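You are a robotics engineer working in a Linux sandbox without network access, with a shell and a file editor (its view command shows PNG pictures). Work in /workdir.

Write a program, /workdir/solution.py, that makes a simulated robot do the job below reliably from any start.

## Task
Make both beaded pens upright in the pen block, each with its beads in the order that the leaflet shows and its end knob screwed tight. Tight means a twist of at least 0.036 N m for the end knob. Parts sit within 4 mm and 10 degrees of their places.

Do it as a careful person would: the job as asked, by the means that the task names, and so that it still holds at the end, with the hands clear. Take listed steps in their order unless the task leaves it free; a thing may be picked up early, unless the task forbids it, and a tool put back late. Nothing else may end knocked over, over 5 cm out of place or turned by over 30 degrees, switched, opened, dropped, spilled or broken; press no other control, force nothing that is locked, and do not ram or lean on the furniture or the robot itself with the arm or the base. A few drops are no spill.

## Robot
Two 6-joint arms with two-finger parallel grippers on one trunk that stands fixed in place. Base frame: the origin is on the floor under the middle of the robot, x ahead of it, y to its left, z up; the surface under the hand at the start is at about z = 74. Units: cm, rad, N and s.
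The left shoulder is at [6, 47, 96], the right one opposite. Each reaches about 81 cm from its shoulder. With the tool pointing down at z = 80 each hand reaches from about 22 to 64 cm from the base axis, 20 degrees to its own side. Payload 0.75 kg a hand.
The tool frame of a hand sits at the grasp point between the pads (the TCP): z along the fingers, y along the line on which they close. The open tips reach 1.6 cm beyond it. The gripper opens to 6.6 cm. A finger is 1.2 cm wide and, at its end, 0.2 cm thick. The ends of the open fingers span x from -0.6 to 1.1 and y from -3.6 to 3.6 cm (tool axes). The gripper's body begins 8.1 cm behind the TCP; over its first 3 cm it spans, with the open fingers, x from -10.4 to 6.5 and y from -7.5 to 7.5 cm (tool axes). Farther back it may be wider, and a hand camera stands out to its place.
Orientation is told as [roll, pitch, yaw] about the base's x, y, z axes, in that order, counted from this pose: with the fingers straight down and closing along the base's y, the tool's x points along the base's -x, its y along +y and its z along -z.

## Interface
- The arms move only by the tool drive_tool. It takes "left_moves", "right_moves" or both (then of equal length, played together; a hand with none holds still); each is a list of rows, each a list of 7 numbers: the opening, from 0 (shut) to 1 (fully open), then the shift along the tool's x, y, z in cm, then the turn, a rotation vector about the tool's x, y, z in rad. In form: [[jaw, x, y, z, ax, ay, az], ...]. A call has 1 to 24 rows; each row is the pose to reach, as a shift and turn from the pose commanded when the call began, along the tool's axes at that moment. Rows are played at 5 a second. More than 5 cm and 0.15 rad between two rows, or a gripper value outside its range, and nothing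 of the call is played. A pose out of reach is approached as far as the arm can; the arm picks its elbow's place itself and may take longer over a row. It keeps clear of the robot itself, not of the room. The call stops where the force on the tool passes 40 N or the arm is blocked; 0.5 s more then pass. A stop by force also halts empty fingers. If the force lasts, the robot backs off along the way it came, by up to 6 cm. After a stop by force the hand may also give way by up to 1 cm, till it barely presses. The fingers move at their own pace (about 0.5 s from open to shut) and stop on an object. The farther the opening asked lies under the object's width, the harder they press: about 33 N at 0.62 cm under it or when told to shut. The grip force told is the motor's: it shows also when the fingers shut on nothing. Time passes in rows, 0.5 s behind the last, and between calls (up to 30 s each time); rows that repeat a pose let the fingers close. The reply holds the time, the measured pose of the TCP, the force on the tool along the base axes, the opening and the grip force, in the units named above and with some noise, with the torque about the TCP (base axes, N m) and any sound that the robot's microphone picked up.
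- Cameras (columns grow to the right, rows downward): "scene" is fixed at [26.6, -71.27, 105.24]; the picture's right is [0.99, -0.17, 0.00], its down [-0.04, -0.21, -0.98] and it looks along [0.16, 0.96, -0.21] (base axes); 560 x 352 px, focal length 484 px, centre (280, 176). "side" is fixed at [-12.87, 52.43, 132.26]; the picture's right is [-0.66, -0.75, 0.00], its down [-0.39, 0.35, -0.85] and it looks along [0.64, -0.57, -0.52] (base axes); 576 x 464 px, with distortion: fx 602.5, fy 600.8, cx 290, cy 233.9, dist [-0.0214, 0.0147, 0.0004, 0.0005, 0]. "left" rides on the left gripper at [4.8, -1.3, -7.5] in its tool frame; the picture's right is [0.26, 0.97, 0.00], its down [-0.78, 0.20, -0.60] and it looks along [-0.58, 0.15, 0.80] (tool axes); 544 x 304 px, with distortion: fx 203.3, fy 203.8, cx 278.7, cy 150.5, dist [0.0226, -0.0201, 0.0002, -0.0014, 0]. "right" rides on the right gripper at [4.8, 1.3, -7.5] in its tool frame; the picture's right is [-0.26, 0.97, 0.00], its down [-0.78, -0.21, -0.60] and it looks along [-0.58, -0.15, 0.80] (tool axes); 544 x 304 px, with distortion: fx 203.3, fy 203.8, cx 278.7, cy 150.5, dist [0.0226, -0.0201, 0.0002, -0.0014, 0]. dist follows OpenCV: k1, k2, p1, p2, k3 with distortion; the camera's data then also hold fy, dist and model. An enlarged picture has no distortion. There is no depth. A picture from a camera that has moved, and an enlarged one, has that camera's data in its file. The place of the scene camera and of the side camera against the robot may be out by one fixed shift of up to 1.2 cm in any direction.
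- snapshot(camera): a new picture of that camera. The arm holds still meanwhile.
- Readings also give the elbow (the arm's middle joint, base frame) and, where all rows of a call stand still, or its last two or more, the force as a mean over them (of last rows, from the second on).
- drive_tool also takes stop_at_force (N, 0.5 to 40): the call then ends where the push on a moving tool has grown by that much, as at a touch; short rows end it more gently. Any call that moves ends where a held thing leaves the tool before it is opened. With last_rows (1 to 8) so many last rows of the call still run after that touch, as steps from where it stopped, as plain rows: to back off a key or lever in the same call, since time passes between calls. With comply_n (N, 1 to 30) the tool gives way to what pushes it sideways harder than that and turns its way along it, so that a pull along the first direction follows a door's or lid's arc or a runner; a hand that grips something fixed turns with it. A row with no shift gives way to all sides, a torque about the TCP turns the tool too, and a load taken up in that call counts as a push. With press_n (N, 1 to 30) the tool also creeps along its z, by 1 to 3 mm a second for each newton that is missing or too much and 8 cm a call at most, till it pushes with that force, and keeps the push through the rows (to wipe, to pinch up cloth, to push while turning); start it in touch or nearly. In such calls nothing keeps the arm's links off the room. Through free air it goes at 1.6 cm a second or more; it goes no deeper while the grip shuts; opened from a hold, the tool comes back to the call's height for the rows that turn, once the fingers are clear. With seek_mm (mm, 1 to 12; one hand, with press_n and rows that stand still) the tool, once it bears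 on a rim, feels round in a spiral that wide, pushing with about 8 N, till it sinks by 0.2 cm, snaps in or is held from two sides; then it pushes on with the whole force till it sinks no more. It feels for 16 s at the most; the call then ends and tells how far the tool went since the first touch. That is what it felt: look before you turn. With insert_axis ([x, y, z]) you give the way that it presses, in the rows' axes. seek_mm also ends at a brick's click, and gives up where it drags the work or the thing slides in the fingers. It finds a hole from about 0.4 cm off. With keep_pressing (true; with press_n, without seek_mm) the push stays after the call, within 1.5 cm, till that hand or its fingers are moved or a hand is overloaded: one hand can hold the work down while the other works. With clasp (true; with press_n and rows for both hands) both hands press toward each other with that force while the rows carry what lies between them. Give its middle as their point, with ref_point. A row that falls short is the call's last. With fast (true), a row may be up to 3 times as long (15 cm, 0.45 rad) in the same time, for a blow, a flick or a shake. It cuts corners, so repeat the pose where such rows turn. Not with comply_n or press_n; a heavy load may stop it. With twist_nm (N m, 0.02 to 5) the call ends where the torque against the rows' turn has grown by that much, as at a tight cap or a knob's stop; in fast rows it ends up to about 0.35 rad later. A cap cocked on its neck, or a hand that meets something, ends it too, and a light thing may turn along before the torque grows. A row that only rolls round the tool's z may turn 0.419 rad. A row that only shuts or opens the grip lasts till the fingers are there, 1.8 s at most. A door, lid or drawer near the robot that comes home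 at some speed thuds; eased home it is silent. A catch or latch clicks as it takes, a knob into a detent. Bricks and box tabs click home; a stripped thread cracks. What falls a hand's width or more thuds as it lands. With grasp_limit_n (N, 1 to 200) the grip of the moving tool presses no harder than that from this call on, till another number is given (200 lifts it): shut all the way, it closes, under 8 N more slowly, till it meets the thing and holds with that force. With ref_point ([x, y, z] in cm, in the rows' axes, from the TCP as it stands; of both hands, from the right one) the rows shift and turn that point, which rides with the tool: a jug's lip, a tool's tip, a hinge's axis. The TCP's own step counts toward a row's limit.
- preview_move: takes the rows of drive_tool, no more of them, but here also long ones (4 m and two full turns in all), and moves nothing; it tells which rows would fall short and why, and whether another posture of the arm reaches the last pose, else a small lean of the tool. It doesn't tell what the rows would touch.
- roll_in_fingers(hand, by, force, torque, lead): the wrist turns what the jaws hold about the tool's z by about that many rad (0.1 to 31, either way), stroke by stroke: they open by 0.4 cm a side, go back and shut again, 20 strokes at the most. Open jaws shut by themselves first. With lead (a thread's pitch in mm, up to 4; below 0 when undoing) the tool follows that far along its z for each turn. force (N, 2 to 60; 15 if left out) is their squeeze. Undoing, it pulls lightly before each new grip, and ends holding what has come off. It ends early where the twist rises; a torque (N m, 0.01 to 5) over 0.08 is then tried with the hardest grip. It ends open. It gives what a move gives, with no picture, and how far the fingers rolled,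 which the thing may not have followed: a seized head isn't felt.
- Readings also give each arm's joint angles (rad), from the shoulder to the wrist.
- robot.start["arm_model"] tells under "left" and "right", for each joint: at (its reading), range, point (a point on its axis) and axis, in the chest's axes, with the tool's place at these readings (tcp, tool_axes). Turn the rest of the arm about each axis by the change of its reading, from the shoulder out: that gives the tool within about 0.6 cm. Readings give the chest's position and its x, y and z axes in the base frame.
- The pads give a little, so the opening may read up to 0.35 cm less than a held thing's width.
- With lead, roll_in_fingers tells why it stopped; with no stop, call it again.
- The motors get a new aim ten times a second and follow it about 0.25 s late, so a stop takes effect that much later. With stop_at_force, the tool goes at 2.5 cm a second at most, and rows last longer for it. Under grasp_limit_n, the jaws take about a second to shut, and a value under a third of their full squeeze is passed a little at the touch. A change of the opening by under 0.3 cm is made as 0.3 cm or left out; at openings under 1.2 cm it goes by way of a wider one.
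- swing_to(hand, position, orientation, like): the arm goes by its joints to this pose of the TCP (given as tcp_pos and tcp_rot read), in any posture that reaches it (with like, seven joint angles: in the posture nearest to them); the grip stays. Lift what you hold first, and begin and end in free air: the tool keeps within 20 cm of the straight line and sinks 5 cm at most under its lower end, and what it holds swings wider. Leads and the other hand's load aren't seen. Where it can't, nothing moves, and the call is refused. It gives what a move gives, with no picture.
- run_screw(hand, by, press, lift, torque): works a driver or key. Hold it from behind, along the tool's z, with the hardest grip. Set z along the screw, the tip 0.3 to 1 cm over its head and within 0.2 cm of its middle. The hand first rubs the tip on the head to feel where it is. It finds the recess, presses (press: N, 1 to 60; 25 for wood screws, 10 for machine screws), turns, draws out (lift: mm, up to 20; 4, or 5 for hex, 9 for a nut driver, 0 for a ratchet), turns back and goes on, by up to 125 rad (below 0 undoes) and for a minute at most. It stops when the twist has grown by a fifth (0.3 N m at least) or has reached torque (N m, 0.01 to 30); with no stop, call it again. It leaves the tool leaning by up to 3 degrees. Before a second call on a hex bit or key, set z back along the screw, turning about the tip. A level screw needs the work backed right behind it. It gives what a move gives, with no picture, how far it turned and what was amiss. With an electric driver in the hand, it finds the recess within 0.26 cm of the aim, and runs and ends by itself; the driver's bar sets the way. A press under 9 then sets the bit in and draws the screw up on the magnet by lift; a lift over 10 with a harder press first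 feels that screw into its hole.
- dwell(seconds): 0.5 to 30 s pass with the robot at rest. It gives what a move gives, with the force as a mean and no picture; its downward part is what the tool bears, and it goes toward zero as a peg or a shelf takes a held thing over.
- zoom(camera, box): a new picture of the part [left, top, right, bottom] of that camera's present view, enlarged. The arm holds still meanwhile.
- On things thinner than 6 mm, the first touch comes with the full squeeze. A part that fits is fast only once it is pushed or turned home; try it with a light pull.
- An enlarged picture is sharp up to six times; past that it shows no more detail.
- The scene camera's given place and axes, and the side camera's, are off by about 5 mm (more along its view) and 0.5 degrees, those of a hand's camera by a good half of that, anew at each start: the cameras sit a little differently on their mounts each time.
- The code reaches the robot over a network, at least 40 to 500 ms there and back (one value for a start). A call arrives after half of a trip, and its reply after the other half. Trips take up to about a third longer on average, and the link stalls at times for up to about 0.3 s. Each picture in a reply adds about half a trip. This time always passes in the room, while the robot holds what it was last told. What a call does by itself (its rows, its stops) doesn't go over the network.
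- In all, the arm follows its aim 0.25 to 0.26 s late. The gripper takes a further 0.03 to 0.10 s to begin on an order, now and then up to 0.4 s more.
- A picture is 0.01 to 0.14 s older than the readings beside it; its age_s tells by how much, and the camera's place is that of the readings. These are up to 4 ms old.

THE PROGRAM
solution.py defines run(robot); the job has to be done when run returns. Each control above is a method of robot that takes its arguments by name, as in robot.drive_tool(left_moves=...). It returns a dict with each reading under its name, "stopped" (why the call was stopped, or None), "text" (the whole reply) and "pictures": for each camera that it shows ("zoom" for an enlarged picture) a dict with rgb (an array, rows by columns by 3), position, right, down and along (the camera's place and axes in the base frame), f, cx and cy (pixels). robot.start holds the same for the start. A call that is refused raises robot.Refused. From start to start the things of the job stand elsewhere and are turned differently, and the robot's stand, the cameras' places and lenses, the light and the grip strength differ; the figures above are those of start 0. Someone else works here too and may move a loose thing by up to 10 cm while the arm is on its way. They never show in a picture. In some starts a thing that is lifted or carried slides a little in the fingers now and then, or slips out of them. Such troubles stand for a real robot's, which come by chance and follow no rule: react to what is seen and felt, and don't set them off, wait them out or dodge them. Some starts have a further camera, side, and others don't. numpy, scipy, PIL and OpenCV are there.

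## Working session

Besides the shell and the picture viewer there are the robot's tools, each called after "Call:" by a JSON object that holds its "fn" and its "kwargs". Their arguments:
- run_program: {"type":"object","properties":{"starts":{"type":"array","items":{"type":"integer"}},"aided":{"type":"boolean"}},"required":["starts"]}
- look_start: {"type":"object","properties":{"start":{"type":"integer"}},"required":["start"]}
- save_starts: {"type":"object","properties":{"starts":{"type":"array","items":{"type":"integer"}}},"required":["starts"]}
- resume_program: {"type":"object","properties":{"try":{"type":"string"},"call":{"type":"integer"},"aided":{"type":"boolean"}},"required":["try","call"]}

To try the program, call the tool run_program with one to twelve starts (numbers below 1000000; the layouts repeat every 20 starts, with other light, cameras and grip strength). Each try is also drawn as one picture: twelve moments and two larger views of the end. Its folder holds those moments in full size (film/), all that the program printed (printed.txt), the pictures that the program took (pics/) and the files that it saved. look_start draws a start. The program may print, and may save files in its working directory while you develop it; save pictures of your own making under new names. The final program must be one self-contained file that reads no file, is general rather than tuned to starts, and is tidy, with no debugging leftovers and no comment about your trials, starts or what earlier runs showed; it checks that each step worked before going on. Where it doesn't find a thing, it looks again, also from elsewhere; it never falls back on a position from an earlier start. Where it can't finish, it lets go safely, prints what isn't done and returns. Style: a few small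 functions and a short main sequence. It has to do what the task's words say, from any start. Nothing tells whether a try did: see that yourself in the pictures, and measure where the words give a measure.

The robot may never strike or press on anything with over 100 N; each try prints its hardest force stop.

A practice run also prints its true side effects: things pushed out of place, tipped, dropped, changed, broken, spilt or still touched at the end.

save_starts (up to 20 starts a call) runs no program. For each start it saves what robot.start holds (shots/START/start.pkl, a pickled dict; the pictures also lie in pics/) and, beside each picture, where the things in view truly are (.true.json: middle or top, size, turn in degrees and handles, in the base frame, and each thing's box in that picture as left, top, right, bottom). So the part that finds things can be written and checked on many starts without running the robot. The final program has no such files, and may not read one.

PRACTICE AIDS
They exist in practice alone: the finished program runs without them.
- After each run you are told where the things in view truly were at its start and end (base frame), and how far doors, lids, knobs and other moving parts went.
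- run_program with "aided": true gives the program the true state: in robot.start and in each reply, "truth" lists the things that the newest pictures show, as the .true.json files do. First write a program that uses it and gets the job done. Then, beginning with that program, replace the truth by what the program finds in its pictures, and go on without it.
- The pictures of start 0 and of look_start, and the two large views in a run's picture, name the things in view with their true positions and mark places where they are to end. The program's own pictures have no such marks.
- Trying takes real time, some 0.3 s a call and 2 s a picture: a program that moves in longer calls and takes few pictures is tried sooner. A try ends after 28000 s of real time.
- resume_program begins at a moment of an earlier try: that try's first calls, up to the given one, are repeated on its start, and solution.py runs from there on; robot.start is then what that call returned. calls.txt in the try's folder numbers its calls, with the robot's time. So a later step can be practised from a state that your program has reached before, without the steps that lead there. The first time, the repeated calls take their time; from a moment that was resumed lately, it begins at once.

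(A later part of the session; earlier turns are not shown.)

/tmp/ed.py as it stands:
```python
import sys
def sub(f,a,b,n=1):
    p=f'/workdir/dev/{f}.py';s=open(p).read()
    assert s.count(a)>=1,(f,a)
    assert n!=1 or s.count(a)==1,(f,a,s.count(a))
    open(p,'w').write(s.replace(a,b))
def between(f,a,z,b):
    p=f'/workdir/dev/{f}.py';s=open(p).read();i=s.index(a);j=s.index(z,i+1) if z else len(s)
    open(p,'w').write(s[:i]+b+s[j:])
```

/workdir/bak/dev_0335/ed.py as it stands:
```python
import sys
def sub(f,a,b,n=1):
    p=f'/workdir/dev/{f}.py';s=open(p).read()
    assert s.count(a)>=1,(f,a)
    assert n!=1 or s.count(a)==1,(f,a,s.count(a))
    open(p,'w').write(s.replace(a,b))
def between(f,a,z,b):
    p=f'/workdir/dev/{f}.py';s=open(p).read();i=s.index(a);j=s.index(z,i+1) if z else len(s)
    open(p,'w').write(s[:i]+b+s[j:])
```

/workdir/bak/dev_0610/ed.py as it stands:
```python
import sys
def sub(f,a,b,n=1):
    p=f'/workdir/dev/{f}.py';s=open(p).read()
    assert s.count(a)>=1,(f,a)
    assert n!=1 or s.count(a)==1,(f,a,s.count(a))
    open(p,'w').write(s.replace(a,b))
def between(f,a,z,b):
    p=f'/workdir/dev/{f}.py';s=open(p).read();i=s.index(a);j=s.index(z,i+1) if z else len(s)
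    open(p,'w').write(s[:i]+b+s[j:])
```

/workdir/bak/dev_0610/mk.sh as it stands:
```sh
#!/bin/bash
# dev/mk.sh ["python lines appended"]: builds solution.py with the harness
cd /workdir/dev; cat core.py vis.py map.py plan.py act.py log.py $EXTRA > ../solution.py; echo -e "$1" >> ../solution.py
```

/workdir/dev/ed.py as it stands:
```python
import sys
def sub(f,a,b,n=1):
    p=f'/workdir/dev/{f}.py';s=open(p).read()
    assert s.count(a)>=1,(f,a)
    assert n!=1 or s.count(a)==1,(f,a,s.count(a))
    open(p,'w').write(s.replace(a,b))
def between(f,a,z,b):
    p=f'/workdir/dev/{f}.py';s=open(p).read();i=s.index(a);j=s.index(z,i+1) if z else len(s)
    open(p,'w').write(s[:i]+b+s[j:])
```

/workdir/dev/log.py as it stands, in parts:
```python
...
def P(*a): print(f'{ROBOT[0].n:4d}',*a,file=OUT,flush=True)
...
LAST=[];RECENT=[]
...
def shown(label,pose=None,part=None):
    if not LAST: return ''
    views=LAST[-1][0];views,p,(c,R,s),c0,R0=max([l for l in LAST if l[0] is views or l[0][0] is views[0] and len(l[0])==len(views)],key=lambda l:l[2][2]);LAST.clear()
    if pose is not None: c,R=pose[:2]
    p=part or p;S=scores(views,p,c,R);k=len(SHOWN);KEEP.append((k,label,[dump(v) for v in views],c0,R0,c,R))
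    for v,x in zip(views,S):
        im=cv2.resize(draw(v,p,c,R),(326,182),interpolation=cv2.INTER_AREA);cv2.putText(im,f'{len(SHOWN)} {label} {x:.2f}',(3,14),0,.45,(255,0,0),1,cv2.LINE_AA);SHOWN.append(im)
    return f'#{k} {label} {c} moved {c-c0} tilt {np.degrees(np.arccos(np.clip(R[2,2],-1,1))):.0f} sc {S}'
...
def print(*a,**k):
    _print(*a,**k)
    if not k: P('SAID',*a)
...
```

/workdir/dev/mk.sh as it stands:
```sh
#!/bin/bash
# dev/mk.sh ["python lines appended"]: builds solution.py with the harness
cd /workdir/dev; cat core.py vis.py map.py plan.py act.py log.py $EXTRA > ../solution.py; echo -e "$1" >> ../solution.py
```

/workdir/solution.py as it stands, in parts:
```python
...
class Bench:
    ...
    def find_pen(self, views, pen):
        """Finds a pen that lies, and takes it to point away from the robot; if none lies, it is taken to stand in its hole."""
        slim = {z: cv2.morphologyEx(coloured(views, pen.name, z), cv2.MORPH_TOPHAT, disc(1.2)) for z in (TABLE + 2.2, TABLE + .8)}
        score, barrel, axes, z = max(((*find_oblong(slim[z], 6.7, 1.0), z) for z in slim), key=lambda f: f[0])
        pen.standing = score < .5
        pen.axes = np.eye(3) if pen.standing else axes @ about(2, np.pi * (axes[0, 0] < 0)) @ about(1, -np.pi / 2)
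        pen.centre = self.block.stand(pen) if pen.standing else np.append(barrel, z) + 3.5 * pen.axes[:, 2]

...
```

```bash
cd /workdir; sed -i "s/pen.standing = score < .5/pen.standing = bool(score < .5)/" dev/plan.py; sed -n '/^LAST=/,$p' dev/log.py | cut -c1-260
```

```text
LAST=[];RECENT=[]
def hook(name,after=None,before=None):
    owner=Arm if hasattr(Arm,name) else Bench if hasattr(Bench,name) else None
    f=getattr(owner,name) if owner else globals()[name]
    def g(*a,**k):
        if before: before(*a,**k)
        r=None
        try:
            r=f(*a,**k);return r
        finally:
            if after: after(r,*a,**k)
    setattr(owner,name,g) if owner else globals().__setitem__(name,g)
def note_fit(r,views,part,c,R,*a):
    if r: LAST.append((views,part,r,c,R))
def shown(label,pose=None,part=None):
    if not LAST: return ''
    views=LAST[-1][0];views,p,(c,R,s),c0,R0=max([l for l in LAST if l[0] is views or l[0][0] is views[0] and len(l[0])==len(views)],key=lambda l:l[2][2]);LAST.clear()
    if pose is not None: c,R=pose[:2]
    p=part or p;S=scores(views,p,c,R);k=len(SHOWN);KEEP.append((k,label,[dump(v) for v in views],c0,R0,c,R))
    for v,x in zip(views,S):
        im=cv2.resize(draw(v,p,c,R),(326,182),interpolation=cv2.INTER_AREA);cv2.putText(im,f'{len(SHOWN)} {label} {x:.2f}',(3,14),0,.45,(255,0,0),1,cv2.LINE_AA);SHOWN.append(im)
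    return f'#{k} {label} {c} moved {c-c0} tilt {np.degrees(np.arccos(np.clip(R[2,2],-1,1))):.0f} sc {S}'
def flush():
    pickle.dump(KEEP,open('keep.pkl','wb'))
    for k in range(0,len(SHOWN),30):
        T=SHOWN[k:k+30]
        while len(T)%5: T.append(T[0]*0)
        cv2.imwrite(f'sheet{k//30}.jpg',np.vstack([np.hstack(T[i:i+5]) for i in range(0,len(T),5)])[...,::-1])
def info(a):
    r=a.reply;n=a.name;p,R=a.pose();return f"{n[0]} {p} lean {np.arccos(np.clip(-R[2,2],-1,1)):.2f} w {a.width} F {np.array(r[n+'_ft_force'])}"
def loose(r,views,name,c):
    s=shown(name,r,BEADS[name]);P(' ',s,'body',scores(views,BEADS[name][:1],*r))
HOLD=[None]
def held(r,arm):
    P(' ',shown('held').split(' [')[0],'hold',arm.hold[0],'was',HOLD[0][0],'turned %.1f'%np.degrees(np.arccos(min(1,arm.hold[1][:,2]@HOLD[0][1][:,2]))),'sc',SHOWNSC(),'w',arm.width)
def SHOWNSC():
    k,l,V,c0,R0,c,R=KEEP[-1];return LASTSC[0]
LASTSC=[0]
hook('fit',lambda r,*a:(note_fit(r,*a),r and LASTSC.__setitem__(0,round(max(l[2][2] for l in LAST[-2:]),2))))
hook('fit_loose',loose)
for _n in ('check_hold','check_pen_hold'): hook(_n,held,lambda arm:(HOLD.__setitem__(0,arm.hold),LAST and P(' ',shown('fit'))))
for _n in ('examine_pen','find_hole','leave_standing','hover_over_rod','last_look'): hook(_n,lambda r,*a,_n=_n:P(' ',shown(_n)))
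hook('grip',lambda r,a,o,*f:o==0 and P('  grip',info(a)))
hook('release',None,lambda a,o:P('  release',a.held,a.carried()[0],info(a)))
STEPS=[]
def sunk(r,a,point,goal,*x,**k):
    near=[s for s in STEPS if -3.5<s[2]<6][-6:]
    P('  sunk',r,a.held,'n',len(STEPS),*(' '.join('%.1f'%x for x in s) +' |' for s in near),*(['end',-a.miss(point,goal)*10,'f %.1f'%a.bearing_down()]));GOAL[0]=None
GOAL=[None]
hook('sink',sunk,lambda a,p,g,*x,**k:(STEPS.clear(),GOAL.__setitem__(0,(p,g))))
hook('nudge',None,lambda a,*x,**k:GOAL[0] and STEPS.append([*-a.miss(*GOAL[0])*10,a.bearing_down()]))
def rel(t,h): return ((t.carried()[0] if t.held else t.pose()[0]+t.pose()[1]@KNOB_PAD)-h.carried()[0])@h.carried()[1]
hook('stays_on',lambda r,t,h:P('  stays',r,t.pose()[0],t.width,h.carried()[0]),lambda t,h:P('  pull',rel(t,h),t.pose()[0],h.carried()[0]))
FILL=[]
hook('filled',lambda r,v,t:FILL.append(round(r,2)))
def seated(r,views,bead):
    bare=LAST.pop()[2][2];P(' ',shown('seat'),r,'bare %.2f'%bare,'filled',FILL);FILL.clear()
hook('is_seated',seated);hook('last_look',lambda *a:(P('  filled',FILL),FILL.clear()))
hook('come_over',lambda r,b,a,*x:r and b.holder and P('  creep',(r[0].place-a.camera_pose(r[0].q)[0])*10))
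hook('look_around',lambda r,b:r and P('  stock',b.block.centre,*(f'{t.name} {t.centre if t.centre is None else t.centre.round(0)}'+' standing'*getattr(t,'standing',0) for t in b.pens+b.loose)))
hook('pick',lambda r,b,a,t,place,*x:P('  picked',t,a.hold and a.hold[0]))
hook('roll',lambda r,a,*x,**k:'twist_nm' in k and P('  roll',r,'q5 %.2f'%a.q[5],rel(a,BENCH[0].holder),'w',a.width,'M',a.reply['left_moment'][2],a.reply['right_moment'][2]))
hook('measure_end',lambda r,h,p,z:P(' ',z>8.3 and LAST.pop()[2][2].round(2),shown('end'),'pen tilt',r[:2,2]))
hook('choose_for_closing',lambda r,*a:r and P('  holder',r[0].name,r[3]))
hook('survey',lambda r,*a:P('survey',r and len(r)))
ABORT=[99];_print=print
def print(*a,**k):
    _print(*a,**k)
    if not k: P('SAID',*a)
def recovering(*a):
    P('RECOVER');ABORT[0]-=1
    if ABORT[0]<0: raise ValueError('abort')
hook('recover',None,recovering)
BENCH=[None];STEP=[0];SKIP=[0];UNTIL=[999]
_attempt=attempt
def attempt(step,bench,*things):
    STEP[0]+=1
    if STEP[0]>UNTIL[0]: raise Trouble('until')
    if STEP[0]<SKIP[0]: return
    if step is not bring_forward:
        P(f'== {STEP[0]} t={ROBOT[0].t:.0f}',step.__name__,*things);save(str(STEP[0]),bench)
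    try: return _attempt(step,bench,*things)
    finally:
        if LAST: P(' ',shown('end'))
_run=run;RESUME=None
def run(robot):
    robot=ROBOT[0]=Rec(robot);made=Bench.__init__
    def init(self,r):
        if RESUME:
            self.__dict__=load(robot,RESUME).__dict__;SKIP[0]=int(RESUME.split('_')[-1][:-4]);STEP[0]=12-len(self.loose)
            for a in self.arms: a.pair=self.arms
        else: made(self,r)
        BENCH[0]=self
    Bench.__init__=init
    try: _run(robot)
    except Exception:
        P(traceback.format_exc());print(traceback.format_exc()[-600:])
    finally:
        P('END t=%.0f cpu %.0f'%(robot.t,time.process_time()));flush();STEP[0]<30 and robot.snapshot(camera='scene')
```

```bash
cd /workdir; cat > dev/_e.py <<'EOF'
from ed import *
sub('log',"        if before: before(*a,**k)\n","        if before: safely(before,*a,**k)\n")
sub('log',"            if after: after(r,*a,**k)\n","            if after: safely(after,r,*a,**k)\n")
sub('log',"def hook(","""class Abort(Exception): pass
def safely(f,*a,**k):
    try: f(*a,**k)
    except Abort: raise
    except Exception as e: P('HOOKERR',repr(e)[:100])
def hook(""")
sub('log',"raise ValueError('abort')","raise Abort()")
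sub('log',"P(traceback.format_exc());print(traceback.format_exc()[-600:])","P(traceback.format_exc());_print(traceback.format_exc()[-150:])")
sub('log',"        if LAST: P(' ',shown('end'))","        if LAST: safely(lambda:P(' ',shown('end')))")
EOF
dev/py dev/_e.py; dev/mk.sh 'ABORT[0]=4'; cd /tmp && /workdir/dev/py -c "import solution"; rm -f /workdir/log.txt
```

```text
(no output)
```

Call:
{"fn": "run_program", "kwargs": {"starts": [21,23,26,27,36,30]}}

```text
start 21: the program ran to its end; ended at 2090 s after 1096 calls; force stops 0; side effects: none; picture: runs/045_start21/film.png
truly, at the start (base frame, cm): pen block middle [49.6, -1.6, 75.9], turned -84.0 degrees; round bead middle [41.9, -14.0, 74.8], turned 128.0 degrees; spacer bead middle [40.9, -17.4, 75.8], turned -90.0 degrees; large bead middle [62.0, -18.5, 75.0], turned -34.0 degrees; faceted bead middle [58.2, -4.6, 74.7], turned 36.0 degrees; round bead middle [28.5, -23.0, 74.7], turned -114.0 degrees; pen blank middle [42.1, 21.0, 76.2], turned -84.0 degrees; faceted bead middle [57.6, -8.7, 74.7], turned -86.0 degrees; round bead middle [35.5, -23.1, 76.0], turned 95.0 degrees; large bead middle [38.1, -7.5, 75.0], turned -3.0 degrees; spacer bead middle [50.9, -17.4, 75.8], turned -90.0 degrees; round bead middle [63.7, -25.9, 74.7], turned -79.0 degrees; pen blank middle [42.7, 15.5, 76.2], turned -84.0 degrees; end knob middle [30.8, -10.9, 74.7], turned -61.0 degrees; end knob middle [35.3, -1.7, 74.7], turned 40.0 degrees; bead board middle [45.9, -20.0, 74.9], turned -90.0 degrees
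truly, at the end (base frame, cm): pen block middle [49.5, -1.6, 75.9], turned -84.0 degrees; round bead middle [49.3, 2.1, 83.9], turned 22.0 degrees; spacer bead middle [50.2, -5.3, 88.5], turned 45.0 degrees; large bead middle [49.3, 2.1, 86.5], turned -138.0 degrees; faceted bead middle [49.3, 2.0, 88.2], turned -102.0 degrees; round bead middle [49.4, 2.0, 89.6], turned 160.0 degrees; pen blank middle [49.2, 2.2, 82.7], turned 53.0 degrees; faceted bead middle [50.1, -5.4, 83.9], turned -147.0 degrees; round bead middle [50.1, -5.4, 85.4], turned 3.0 degrees; large bead middle [50.1, -5.4, 87.0], turned 41.0 degrees; spacer bead middle [49.3, 2.1, 85.1], turned -164.0 degrees; round bead middle [50.2, -5.3, 89.6], turned -96.0 degrees; pen blank middle [50.1, -5.5, 82.7], turned 48.0 degrees; end knob middle [50.2, -5.3, 91.0], turned 74.0 degrees; end knob middle [49.3, 2.0, 91.0], turned 64.0 degrees; spacer ring middle [32.4, 31.5, 75.0], turned -90.0 degrees
the pink pen does not go into its hole
the green bead is not on its pen
The pink pen is made.
The teal pen is made.

start 23: the program ran to its end; ended at 1779 s after 1051 calls; force stops 0; side effects: none; picture: runs/045_start23/film.png
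truly, at the start (base frame, cm): pen block middle [55.8, 15.2, 75.9], turned -89.0 degrees; round bead middle [31.7, -6.4, 74.7], turned -152.0 degrees; spacer bead middle [40.9, -12.4, 75.8], turned -90.0 degrees; large bead middle [35.5, -5.0, 75.0], turned 174.0 degrees; faceted bead middle [31.2, -15.0, 74.7], turned 178.0 degrees; round bead middle [52.1, -2.1, 74.7], turned 12.0 degrees; pen blank middle [37.9, 23.8, 76.2], turned -101.0 degrees; faceted bead middle [60.6, -7.6, 74.7], turned 85.0 degrees; round bead middle [54.3, 3.1, 74.7], turned 118.0 degrees; large bead middle [44.4, -23.7, 75.0], turned -170.0 degrees; spacer bead middle [50.9, -12.4, 75.8], turned -90.0 degrees; round bead middle [48.5, 3.0, 74.7], turned 118.0 degrees; pen blank middle [36.8, 18.3, 76.2], turned -101.0 degrees; end knob middle [45.5, 9.5, 74.7], turned -99.0 degrees; end knob middle [39.5, 11.6, 74.7], turned -43.0 degrees; bead board middle [45.9, -15.0, 74.9], turned -90.0 degrees
truly, at the end (base frame, cm): pen block middle [55.8, 15.2, 75.9], turned -89.0 degrees; round bead middle [55.7, 19.2, 83.9], turned -71.0 degrees; spacer bead middle [56.2, 11.2, 88.5], turned -9.0 degrees; large bead middle [55.7, 19.2, 86.5], turned -144.0 degrees; faceted bead middle [55.7, 19.2, 88.2], turned 128.0 degrees; round bead middle [55.7, 19.2, 89.6], turned 67.0 degrees; pen blank middle [55.7, 19.2, 82.7], turned 106.0 degrees; faceted bead middle [56.2, 11.2, 83.9], turned -56.0 degrees; round bead middle [56.2, 11.2, 85.4], turned -34.0 degrees; large bead middle [56.2, 11.2, 87.0], turned -150.0 degrees; spacer bead middle [55.7, 19.2, 85.1], turned 97.0 degrees; round bead middle [56.3, 11.2, 89.6], turned 98.0 degrees; pen blank middle [56.1, 11.2, 82.7], turned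 76.0 degrees; end knob middle [56.3, 11.2, 91.0], turned 89.0 degrees; end knob middle [55.7, 19.2, 91.0], turned 165.0 degrees; spacer ring middle [32.4, 36.5, 75.0], turned -90.0 degrees
the teal pen does not go into its hole
the fingers did not close on the blue bead
The pink pen is made.
The teal pen is made.

start 26: the program ran to its end; ended at 1590 s after 973 calls; force stops 0; side effects: none; picture: runs/045_start26/film.png
truly, at the start (base frame, cm): pen block middle [58.5, -5.0, 75.9], turned -85.0 degrees; round bead middle [40.4, -12.4, 74.7], turned -130.0 degrees; spacer bead middle [38.8, -22.1, 75.8], turned -89.0 degrees; large bead middle [45.5, -14.9, 75.0], turned 1.0 degrees; faceted bead middle [47.7, -4.7, 74.7], turned 26.0 degrees; round bead middle [52.1, -30.7, 74.8], turned 174.0 degrees; pen blank middle [53.9, 15.4, 76.2], turned -95.0 degrees; faceted bead middle [37.4, -32.3, 74.7], turned -162.0 degrees; round bead middle [49.0, -12.0, 74.7], turned -18.0 degrees; large bead middle [39.5, -4.6, 75.0], turned -32.0 degrees; spacer bead middle [48.8, -22.0, 75.8], turned -89.0 degrees; round bead middle [53.6, -26.9, 76.1], turned -94.0 degrees; pen blank middle [53.4, 9.8, 76.2], turned -95.0 degrees; end knob middle [36.1, 4.9, 74.7], turned 135.0 degrees; end knob middle [43.8, -1.4, 74.7], turned -147.0 degrees; spindle knob middle [40.9, 26.5, 75.1], turned -90.0 degrees
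truly, at the end (base frame, cm): pen block middle [58.5, -5.0, 75.9], turned -85.0 degrees; round bead middle [58.1, -1.1, 83.9], turned -82.0 degrees; spacer bead middle [59.4, -9.0, 88.5], turned 7.0 degrees; large bead middle [58.2, -1.0, 86.5], turned -55.0 degrees; faceted bead middle [58.2, -1.0, 88.2], turned 47.0 degrees; round bead middle [58.2, -1.0, 89.6], turned 106.0 degrees; pen blank middle [58.1, -1.0, 82.7], turned 15.0 degrees; faceted bead middle [59.2, -9.0, 83.9], turned -80.0 degrees; round bead middle [59.3, -9.0, 85.4], turned 44.0 degrees; large bead middle [59.3, -9.0, 87.0], turned -103.0 degrees; spacer bead middle [58.2, -1.0, 85.1], turned -161.0 degrees; round bead middle [59.4, -9.0, 89.6], turned -97.0 degrees; pen blank middle [59.1, -9.0, 82.7], turned 124.0 degrees; end knob middle [58.1, -1.0, 91.0], turned 15.0 degrees; end knob middle [59.5, -9.1, 91.0], turned 85.0 degrees; spacer ring middle [32.4, 26.5, 75.0], turned -90.0 degrees
the teal pen does not go into its hole
the red bead does not show in its place on the pink pen
The pink pen is made.
The teal pen is made.

start 27: the program ran to its end; ended at 1798 s after 933 calls; force stops 0; side effects: none; picture: runs/045_start27/film.png
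truly, at the start (base frame, cm): pen block middle [52.8, 2.7, 75.9], turned 87.0 degrees; round bead middle [40.4, -21.9, 74.7], turned 124.0 degrees; spacer bead middle [41.6, -10.2, 75.8], turned -90.0 degrees; large bead middle [37.3, -1.0, 75.0], turned 116.0 degrees; faceted bead middle [60.3, -7.6, 74.7], turned -64.0 degrees; round bead middle [52.0, -15.8, 76.0], turned -50.0 degrees; pen blank middle [50.6, 26.1, 76.2], turned -86.0 degrees; faceted bead middle [47.3, -9.2, 75.8], turned 19.0 degrees; round bead middle [45.1, 11.6, 74.7], turned -155.0 degrees; large bead middle [60.3, -21.2, 75.0], turned -38.0 degrees; spacer bead middle [51.6, -10.2, 75.8], turned -90.0 degrees; round bead middle [61.8, 3.6, 74.7], turned -167.0 degrees; pen blank middle [51.1, 20.5, 76.2], turned -86.0 degrees; end knob middle [29.1, 10.7, 74.7], turned -19.0 degrees; end knob middle [41.5, 8.9, 74.7], turned 138.0 degrees; spindle knob middle [40.9, 36.5, 75.1], turned -90.0 degrees
truly, at the end (base frame, cm): pen block middle [52.8, 2.7, 75.9], turned 87.0 degrees; round bead middle [53.2, 6.6, 83.9], turned 32.0 degrees; spacer bead middle [53.1, -1.2, 88.5], turned -47.0 degrees; large bead middle [53.3, 6.6, 86.5], turned 79.0 degrees; faceted bead middle [53.3, 6.5, 88.2], turned -15.0 degrees; round bead middle [53.3, 6.5, 89.6], turned 129.0 degrees; pen blank middle [53.2, 6.6, 82.7], turned 3.0 degrees; faceted bead middle [52.9, -1.2, 83.9], turned 81.0 degrees; round bead middle [53.0, -1.2, 85.4], turned 134.0 degrees; large bead middle [53.0, -1.2, 87.0], turned -59.0 degrees; spacer bead middle [53.2, 6.6, 85.1], turned -32.0 degrees; round bead middle [53.2, -1.2, 89.6], turned 29.0 degrees; pen blank middle [52.8, -1.2, 82.7], turned 36.0 degrees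; end knob middle [53.3, 6.5, 91.0], turned 131.0 degrees; end knob middle [53.2, -1.2, 91.0], turned -5.0 degrees; spacer ring middle [32.4, 36.5, 75.0], turned -90.0 degrees
The pink pen is made.
The teal pen is made.

start 36: the program ran to its end; ended at 1510 s after 864 calls; force stops 0; side effects: none; picture: runs/045_start36/film.png
truly, at the start (base frame, cm): pen block middle [47.7, 3.2, 75.9], turned -96.0 degrees; round bead middle [36.5, 6.0, 74.7], turned -169.0 degrees; spacer bead middle [40.9, -12.4, 75.8], turned -90.0 degrees; large bead middle [54.8, 0.1, 75.0], turned 120.0 degrees; faceted bead middle [60.4, -21.1, 74.7], turned 120.0 degrees; round bead middle [37.6, 0.3, 74.7], turned 1.0 degrees; pen blank middle [37.0, 21.1, 76.2], turned -89.0 degrees; faceted bead middle [29.2, 4.9, 74.7], turned 19.0 degrees; round bead middle [39.2, -4.1, 74.7], turned 34.0 degrees; large bead middle [48.9, -21.6, 75.0], turned 27.0 degrees; spacer bead middle [50.9, -12.4, 75.8], turned -90.0 degrees; round bead middle [50.8, -8.3, 74.7], turned -140.0 degrees; pen blank middle [37.0, 15.5, 76.2], turned -89.0 degrees; end knob middle [57.4, 28.2, 74.7], turned -8.0 degrees; end knob middle [28.5, -2.0, 74.7], turned -167.0 degrees; pen rest middle [40.1, 18.3, 75.0], turned -89.0 degrees
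truly, at the end (base frame, cm): pen block middle [47.7, 3.2, 75.9], turned -96.0 degrees; round bead middle [48.3, 7.4, 83.9], turned 122.0 degrees; spacer bead middle [47.1, -0.4, 88.5], turned -173.0 degrees; large bead middle [48.3, 7.5, 86.5], turned 100.0 degrees; faceted bead middle [48.3, 7.5, 88.2], turned 178.0 degrees; round bead middle [48.4, 7.6, 89.6], turned 45.0 degrees; pen blank middle [48.2, 7.4, 82.7], turned -25.0 degrees; faceted bead middle [47.1, -0.5, 83.9], turned 100.0 degrees; round bead middle [47.1, -0.5, 85.4], turned 68.0 degrees; large bead middle [47.1, -0.5, 87.0], turned -26.0 degrees; spacer bead middle [48.3, 7.4, 85.1], turned -156.0 degrees; round bead middle [47.1, -0.4, 89.6], turned -177.0 degrees; pen blank middle [47.2, -0.6, 82.7], turned 37.0 degrees; end knob middle [47.0, -0.4, 91.0], turned 139.0 degrees; end knob middle [48.4, 7.6, 91.0], turned 123.0 degrees; spacer ring middle [32.4, 36.5, 75.0], turned -90.0 degrees
the teal pen does not go into its hole
The pink pen is made.
The teal pen is made.

start 30: the program ran to its end; ended at 2159 s after 1217 calls; force stops 0; side effects: none; picture: runs/045_start30/film.png
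truly, at the start (base frame, cm): pen block middle [55.2, 5.1, 75.9], turned 90.0 degrees; round bead middle [33.9, 1.6, 74.7], turned -176.0 degrees; spacer bead middle [40.9, -12.4, 75.8], turned -90.0 degrees; large bead middle [28.2, -13.4, 75.0], turned 104.0 degrees; faceted bead middle [47.1, -7.6, 74.7], turned 163.0 degrees; round bead middle [31.8, -20.2, 74.7], turned -21.0 degrees; pen blank middle [43.8, 25.3, 76.2], turned -89.0 degrees; faceted bead middle [60.8, -8.5, 74.7], turned 11.0 degrees; round bead middle [33.2, -6.4, 74.7], turned 35.0 degrees; large bead middle [56.8, -18.7, 75.9], turned -75.0 degrees; spacer bead middle [50.9, -12.4, 75.8], turned -90.0 degrees; round bead middle [37.8, -22.4, 74.7], turned -95.0 degrees; pen blank middle [44.0, 19.7, 76.2], turned -89.0 degrees; end knob middle [43.0, 7.1, 74.7], turned -157.0 degrees; end knob middle [48.4, -0.3, 74.7], turned 37.0 degrees; pen rest middle [47.0, 22.5, 75.0], turned -89.0 degrees
truly, at the end (base frame, cm): pen block middle [55.1, 5.2, 75.9], turned 88.0 degrees; round bead middle [55.5, 9.0, 83.9], turned -55.0 degrees; spacer bead middle [54.9, 0.8, 88.5], turned -26.0 degrees; large bead middle [55.5, 9.0, 86.5], turned 159.0 degrees; faceted bead middle [55.6, 8.9, 88.2], turned 137.0 degrees; round bead middle [55.6, 8.9, 89.6], turned 25.0 degrees; pen blank middle [55.4, 9.1, 82.7], turned 63.0 degrees; faceted bead middle [54.9, 1.0, 83.9], turned 18.0 degrees; round bead middle [54.9, 0.9, 85.4], turned 15.0 degrees; large bead middle [54.9, 0.9, 87.0], turned -10.0 degrees; spacer bead middle [55.5, 9.0, 85.0], turned 141.0 degrees; round bead middle [54.9, 0.8, 89.6], turned 11.0 degrees; pen blank middle [54.9, 1.0, 82.7], turned 54.0 degrees; end knob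 middle [55.6, 8.9, 91.0], turned -19.0 degrees; end knob middle [54.9, 0.8, 91.0], turned -29.0 degrees; spacer ring middle [32.4, 36.5, 75.0], turned -90.0 degrees
the purple bead is not on its pen
the purple bead is not on its pen
the right arm cannot reach [54.9  8.4 94.2]
the pink pen does not go into its hole
The pink pen is made.
The teal pen is made.
```

View /workdir/runs/045_start26/film.png

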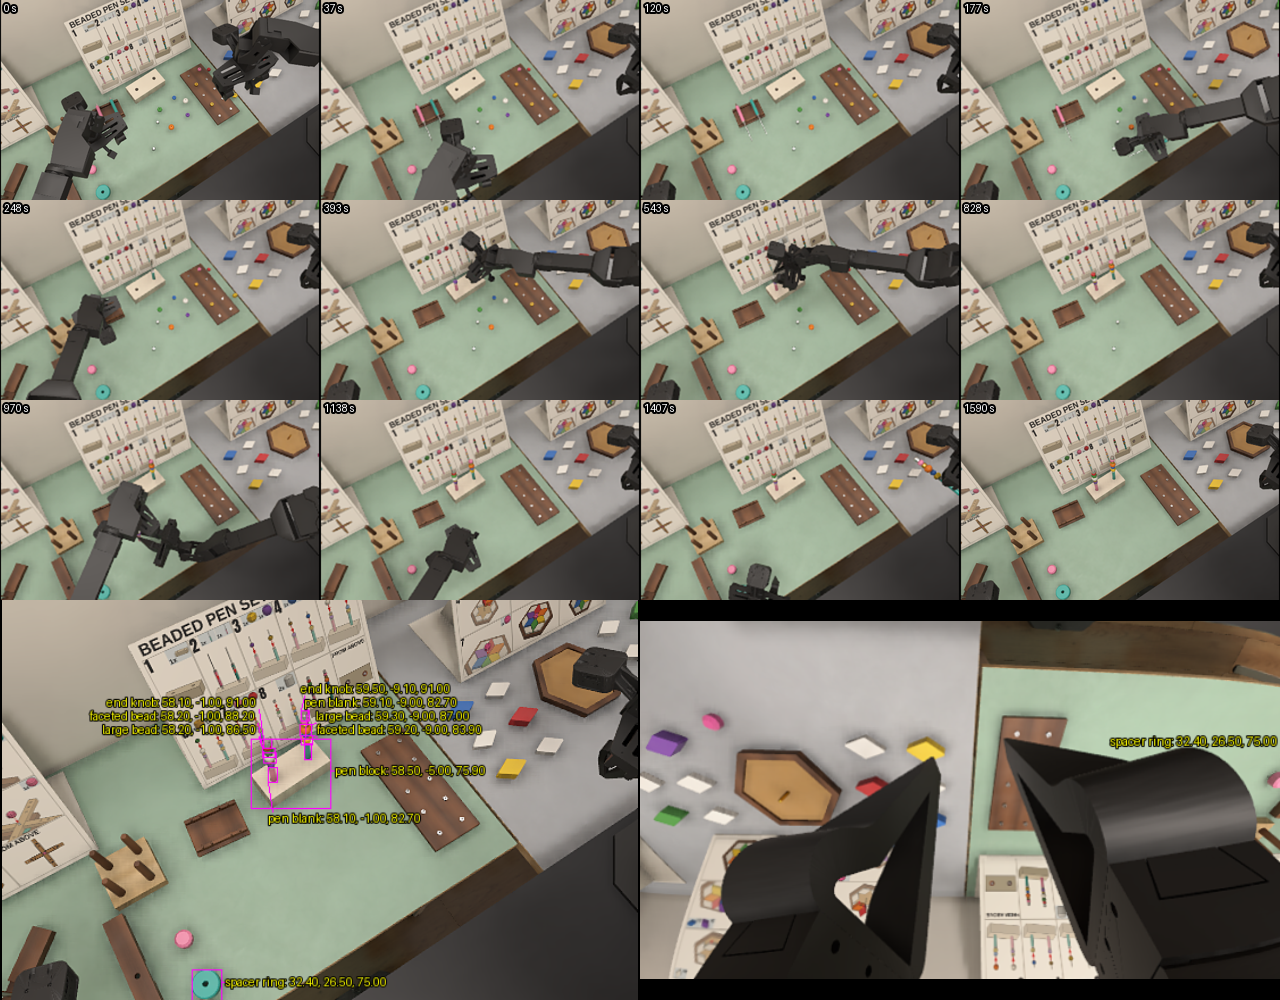

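```bash
cd /workdir; cp -r dev bak/dev_045; grep -h HOOKERR runs/045_*/log.txt | cut -c6-120 | sort | uniq -c; for s in 21 23 26 36 30; do echo "--- $s"; grep -B6 "does not go into" runs/045_start$s/log.txt | cut -c1-250; done
```

```text
--- 21
 112   grip l [43.8  20.62 77.08] lean 0.13 w 1.06 F [-3.8  1.7  2.6]
 113   picked pink pen [-1.64  0.    0.67]
 118   #11 find_hole [49.16  1.61 77.69] moved [-0.11 -0.08 -0.11] tilt 0 sc [0.88 0.82]
 119   #13 held hold [-1.64 -0.01  0.64] was [-1.64  0.    0.67] turned 1.4 sc 1.03 w 1.06
 121   #14 held hold [-1.63  0.01  0.63] was [-1.64 -0.01  0.64] turned 0.4 sc 1.18 w 1.06
 152   sunk False pink pen n 30 -0.5 -0.9 1.5 -4.2 | -0.4 -1.1 1.8 -5.9 | 0.8 0.5 1.6 -4.4 | 0.7 0.8 1.6 -4.2 | -0.6 0.2 1.5 -4.6 | -0.1 1.4 -1.7 -0.2 | end [-0.6  -0.62 -7.58] f 0.1
 152 SAID the pink pen does not go into its hole
--- 23
  66   grip l [37.07 18.06 77.07] lean 0.27 w 1.06 F [-1.   0.8  6.7]
  67   picked teal pen [-1.43  0.    0.47]
  71   #4 find_hole [55.1  11.25 77.79] moved [-0.05 -0.01 -0.01] tilt 0 sc [0.87 0.82]
  72   #6 held hold [-1.4   0.06  0.5 ] was [-1.43  0.    0.47] turned 0.5 sc 0.99 w 1.06
  74   #7 held hold [-1.4   0.04  0.52] was [-1.4   0.06  0.5 ] turned 0.4 sc 0.93 w 1.06
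 105   sunk False teal pen n 30 0.3 -2.3 5.1 -6.8 | 0.7 1.1 3.6 -6.1 | 0.3 1.0 4.0 -5.4 | -0.8 0.3 3.8 -5.2 | 0.0 -0.0 0.6 -0.5 | -0.2 -0.3 -1.5 -1.3 | end [ -0.4    0.22 -19.01] f -0.4
 105 SAID the teal pen does not go into its hole
--- 26
 792 STOP stopped in row 3 (left hand): the torque grew by the amount asked; the commanded pose is now the measured one
 792   roll True q5 0.06 [ 0.1  -0.09  8.2 ] w 1.16 M -0.04 0.01
 799   #110 find_hole [58.87 -8.97 77.82] moved [0.08 0.01 0.02] tilt 0 sc [0.83 0.84]
 800   #112 held hold [-1.46  0.02  0.65] was [-1.54  0.02  0.57] turned 0.4 sc 0.95 w 1.06
 803   #113 held hold [-1.44  0.02  0.66] was [-1.46  0.02  0.65] turned 0.4 sc 1.05 w 1.06
 834   sunk False teal pen n 30 0.2 0.2 2.2 -5.2 | 0.3 0.4 2.7 -4.6 | -0.5 -0.3 1.9 -6.3 | -0.4 -0.3 2.1 -4.1 | -0.4 0.1 2.3 -3.6 | 0.0 0.0 2.5 -3.3 | end [0.06 0.05 2.72] f -3.6
 834 SAID the teal pen does not go into its hole
--- 36
  91   grip l [38.47 15.84 77.07] lean 0.27 w 1.04 F [-0.5  1.8  4.1]
  92   picked teal pen [-1.44  0.    0.4 ]
  96   #6 find_hole [47.67 -0.35 77.8 ] moved [-0.07 -0.06  0.  ] tilt 0 sc [0.91 0.84]
  97   #8 held hold [-1.48  0.01  0.4 ] was [-1.44  0.    0.4 ] turned 0.6 sc 1.02 w 1.04
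  99   #9 held hold [-1.47  0.04  0.39] was [-1.48  0.01  0.4 ] turned 0.4 sc 1.08 w 1.04
 130   sunk False teal pen n 30 -0.0 -0.6 -0.4 -4.1 | -0.0 -0.2 -0.6 -5.0 | -0.1 0.2 -0.7 -5.5 | -0.1 0.3 -0.6 -4.3 | -0.1 0.3 -0.5 -4.1 | -0.1 0.0 -0.4 -3.8 | end [-0.1   0.15 -0.44] f -3.6
 130 SAID the teal pen does not go into its hole
--- 30
 909 STOP stopped in row 6 (right hand): the torque grew by the amount asked; the commanded pose is now the measured one
 909   roll True q5 0.47 [ 0.17 -0.01  8.36] w 1.16 M 0.04 -0.06
 916   #119 find_hole [54.78  9.2  77.81] moved [0.06 0.08 0.01] tilt 0 sc [0.85 0.81]
 917   #121 held hold [-1.58  0.02  0.51] was [-1.52 -0.03  0.54] turned 0.6 sc 0.88 w 1.05
 919   #122 held hold [-1.62 -0.03  0.52] was [-1.58  0.02  0.51] turned 0.7 sc 1.01 w 1.05
 950   sunk False pink pen n 30 0.0 -0.0 2.0 -4.3 | 0.1 -0.0 2.3 -3.9 | 0.2 0.2 2.2 -4.0 | -0.3 0.0 1.9 -5.7 | 0.0 -0.4 1.7 -1.1 | 0.4 -0.4 0.7 -0.8 | end [-0.57  0.23 -2.86] f -1.1
 950 SAID the pink pen does not go into its hole
```

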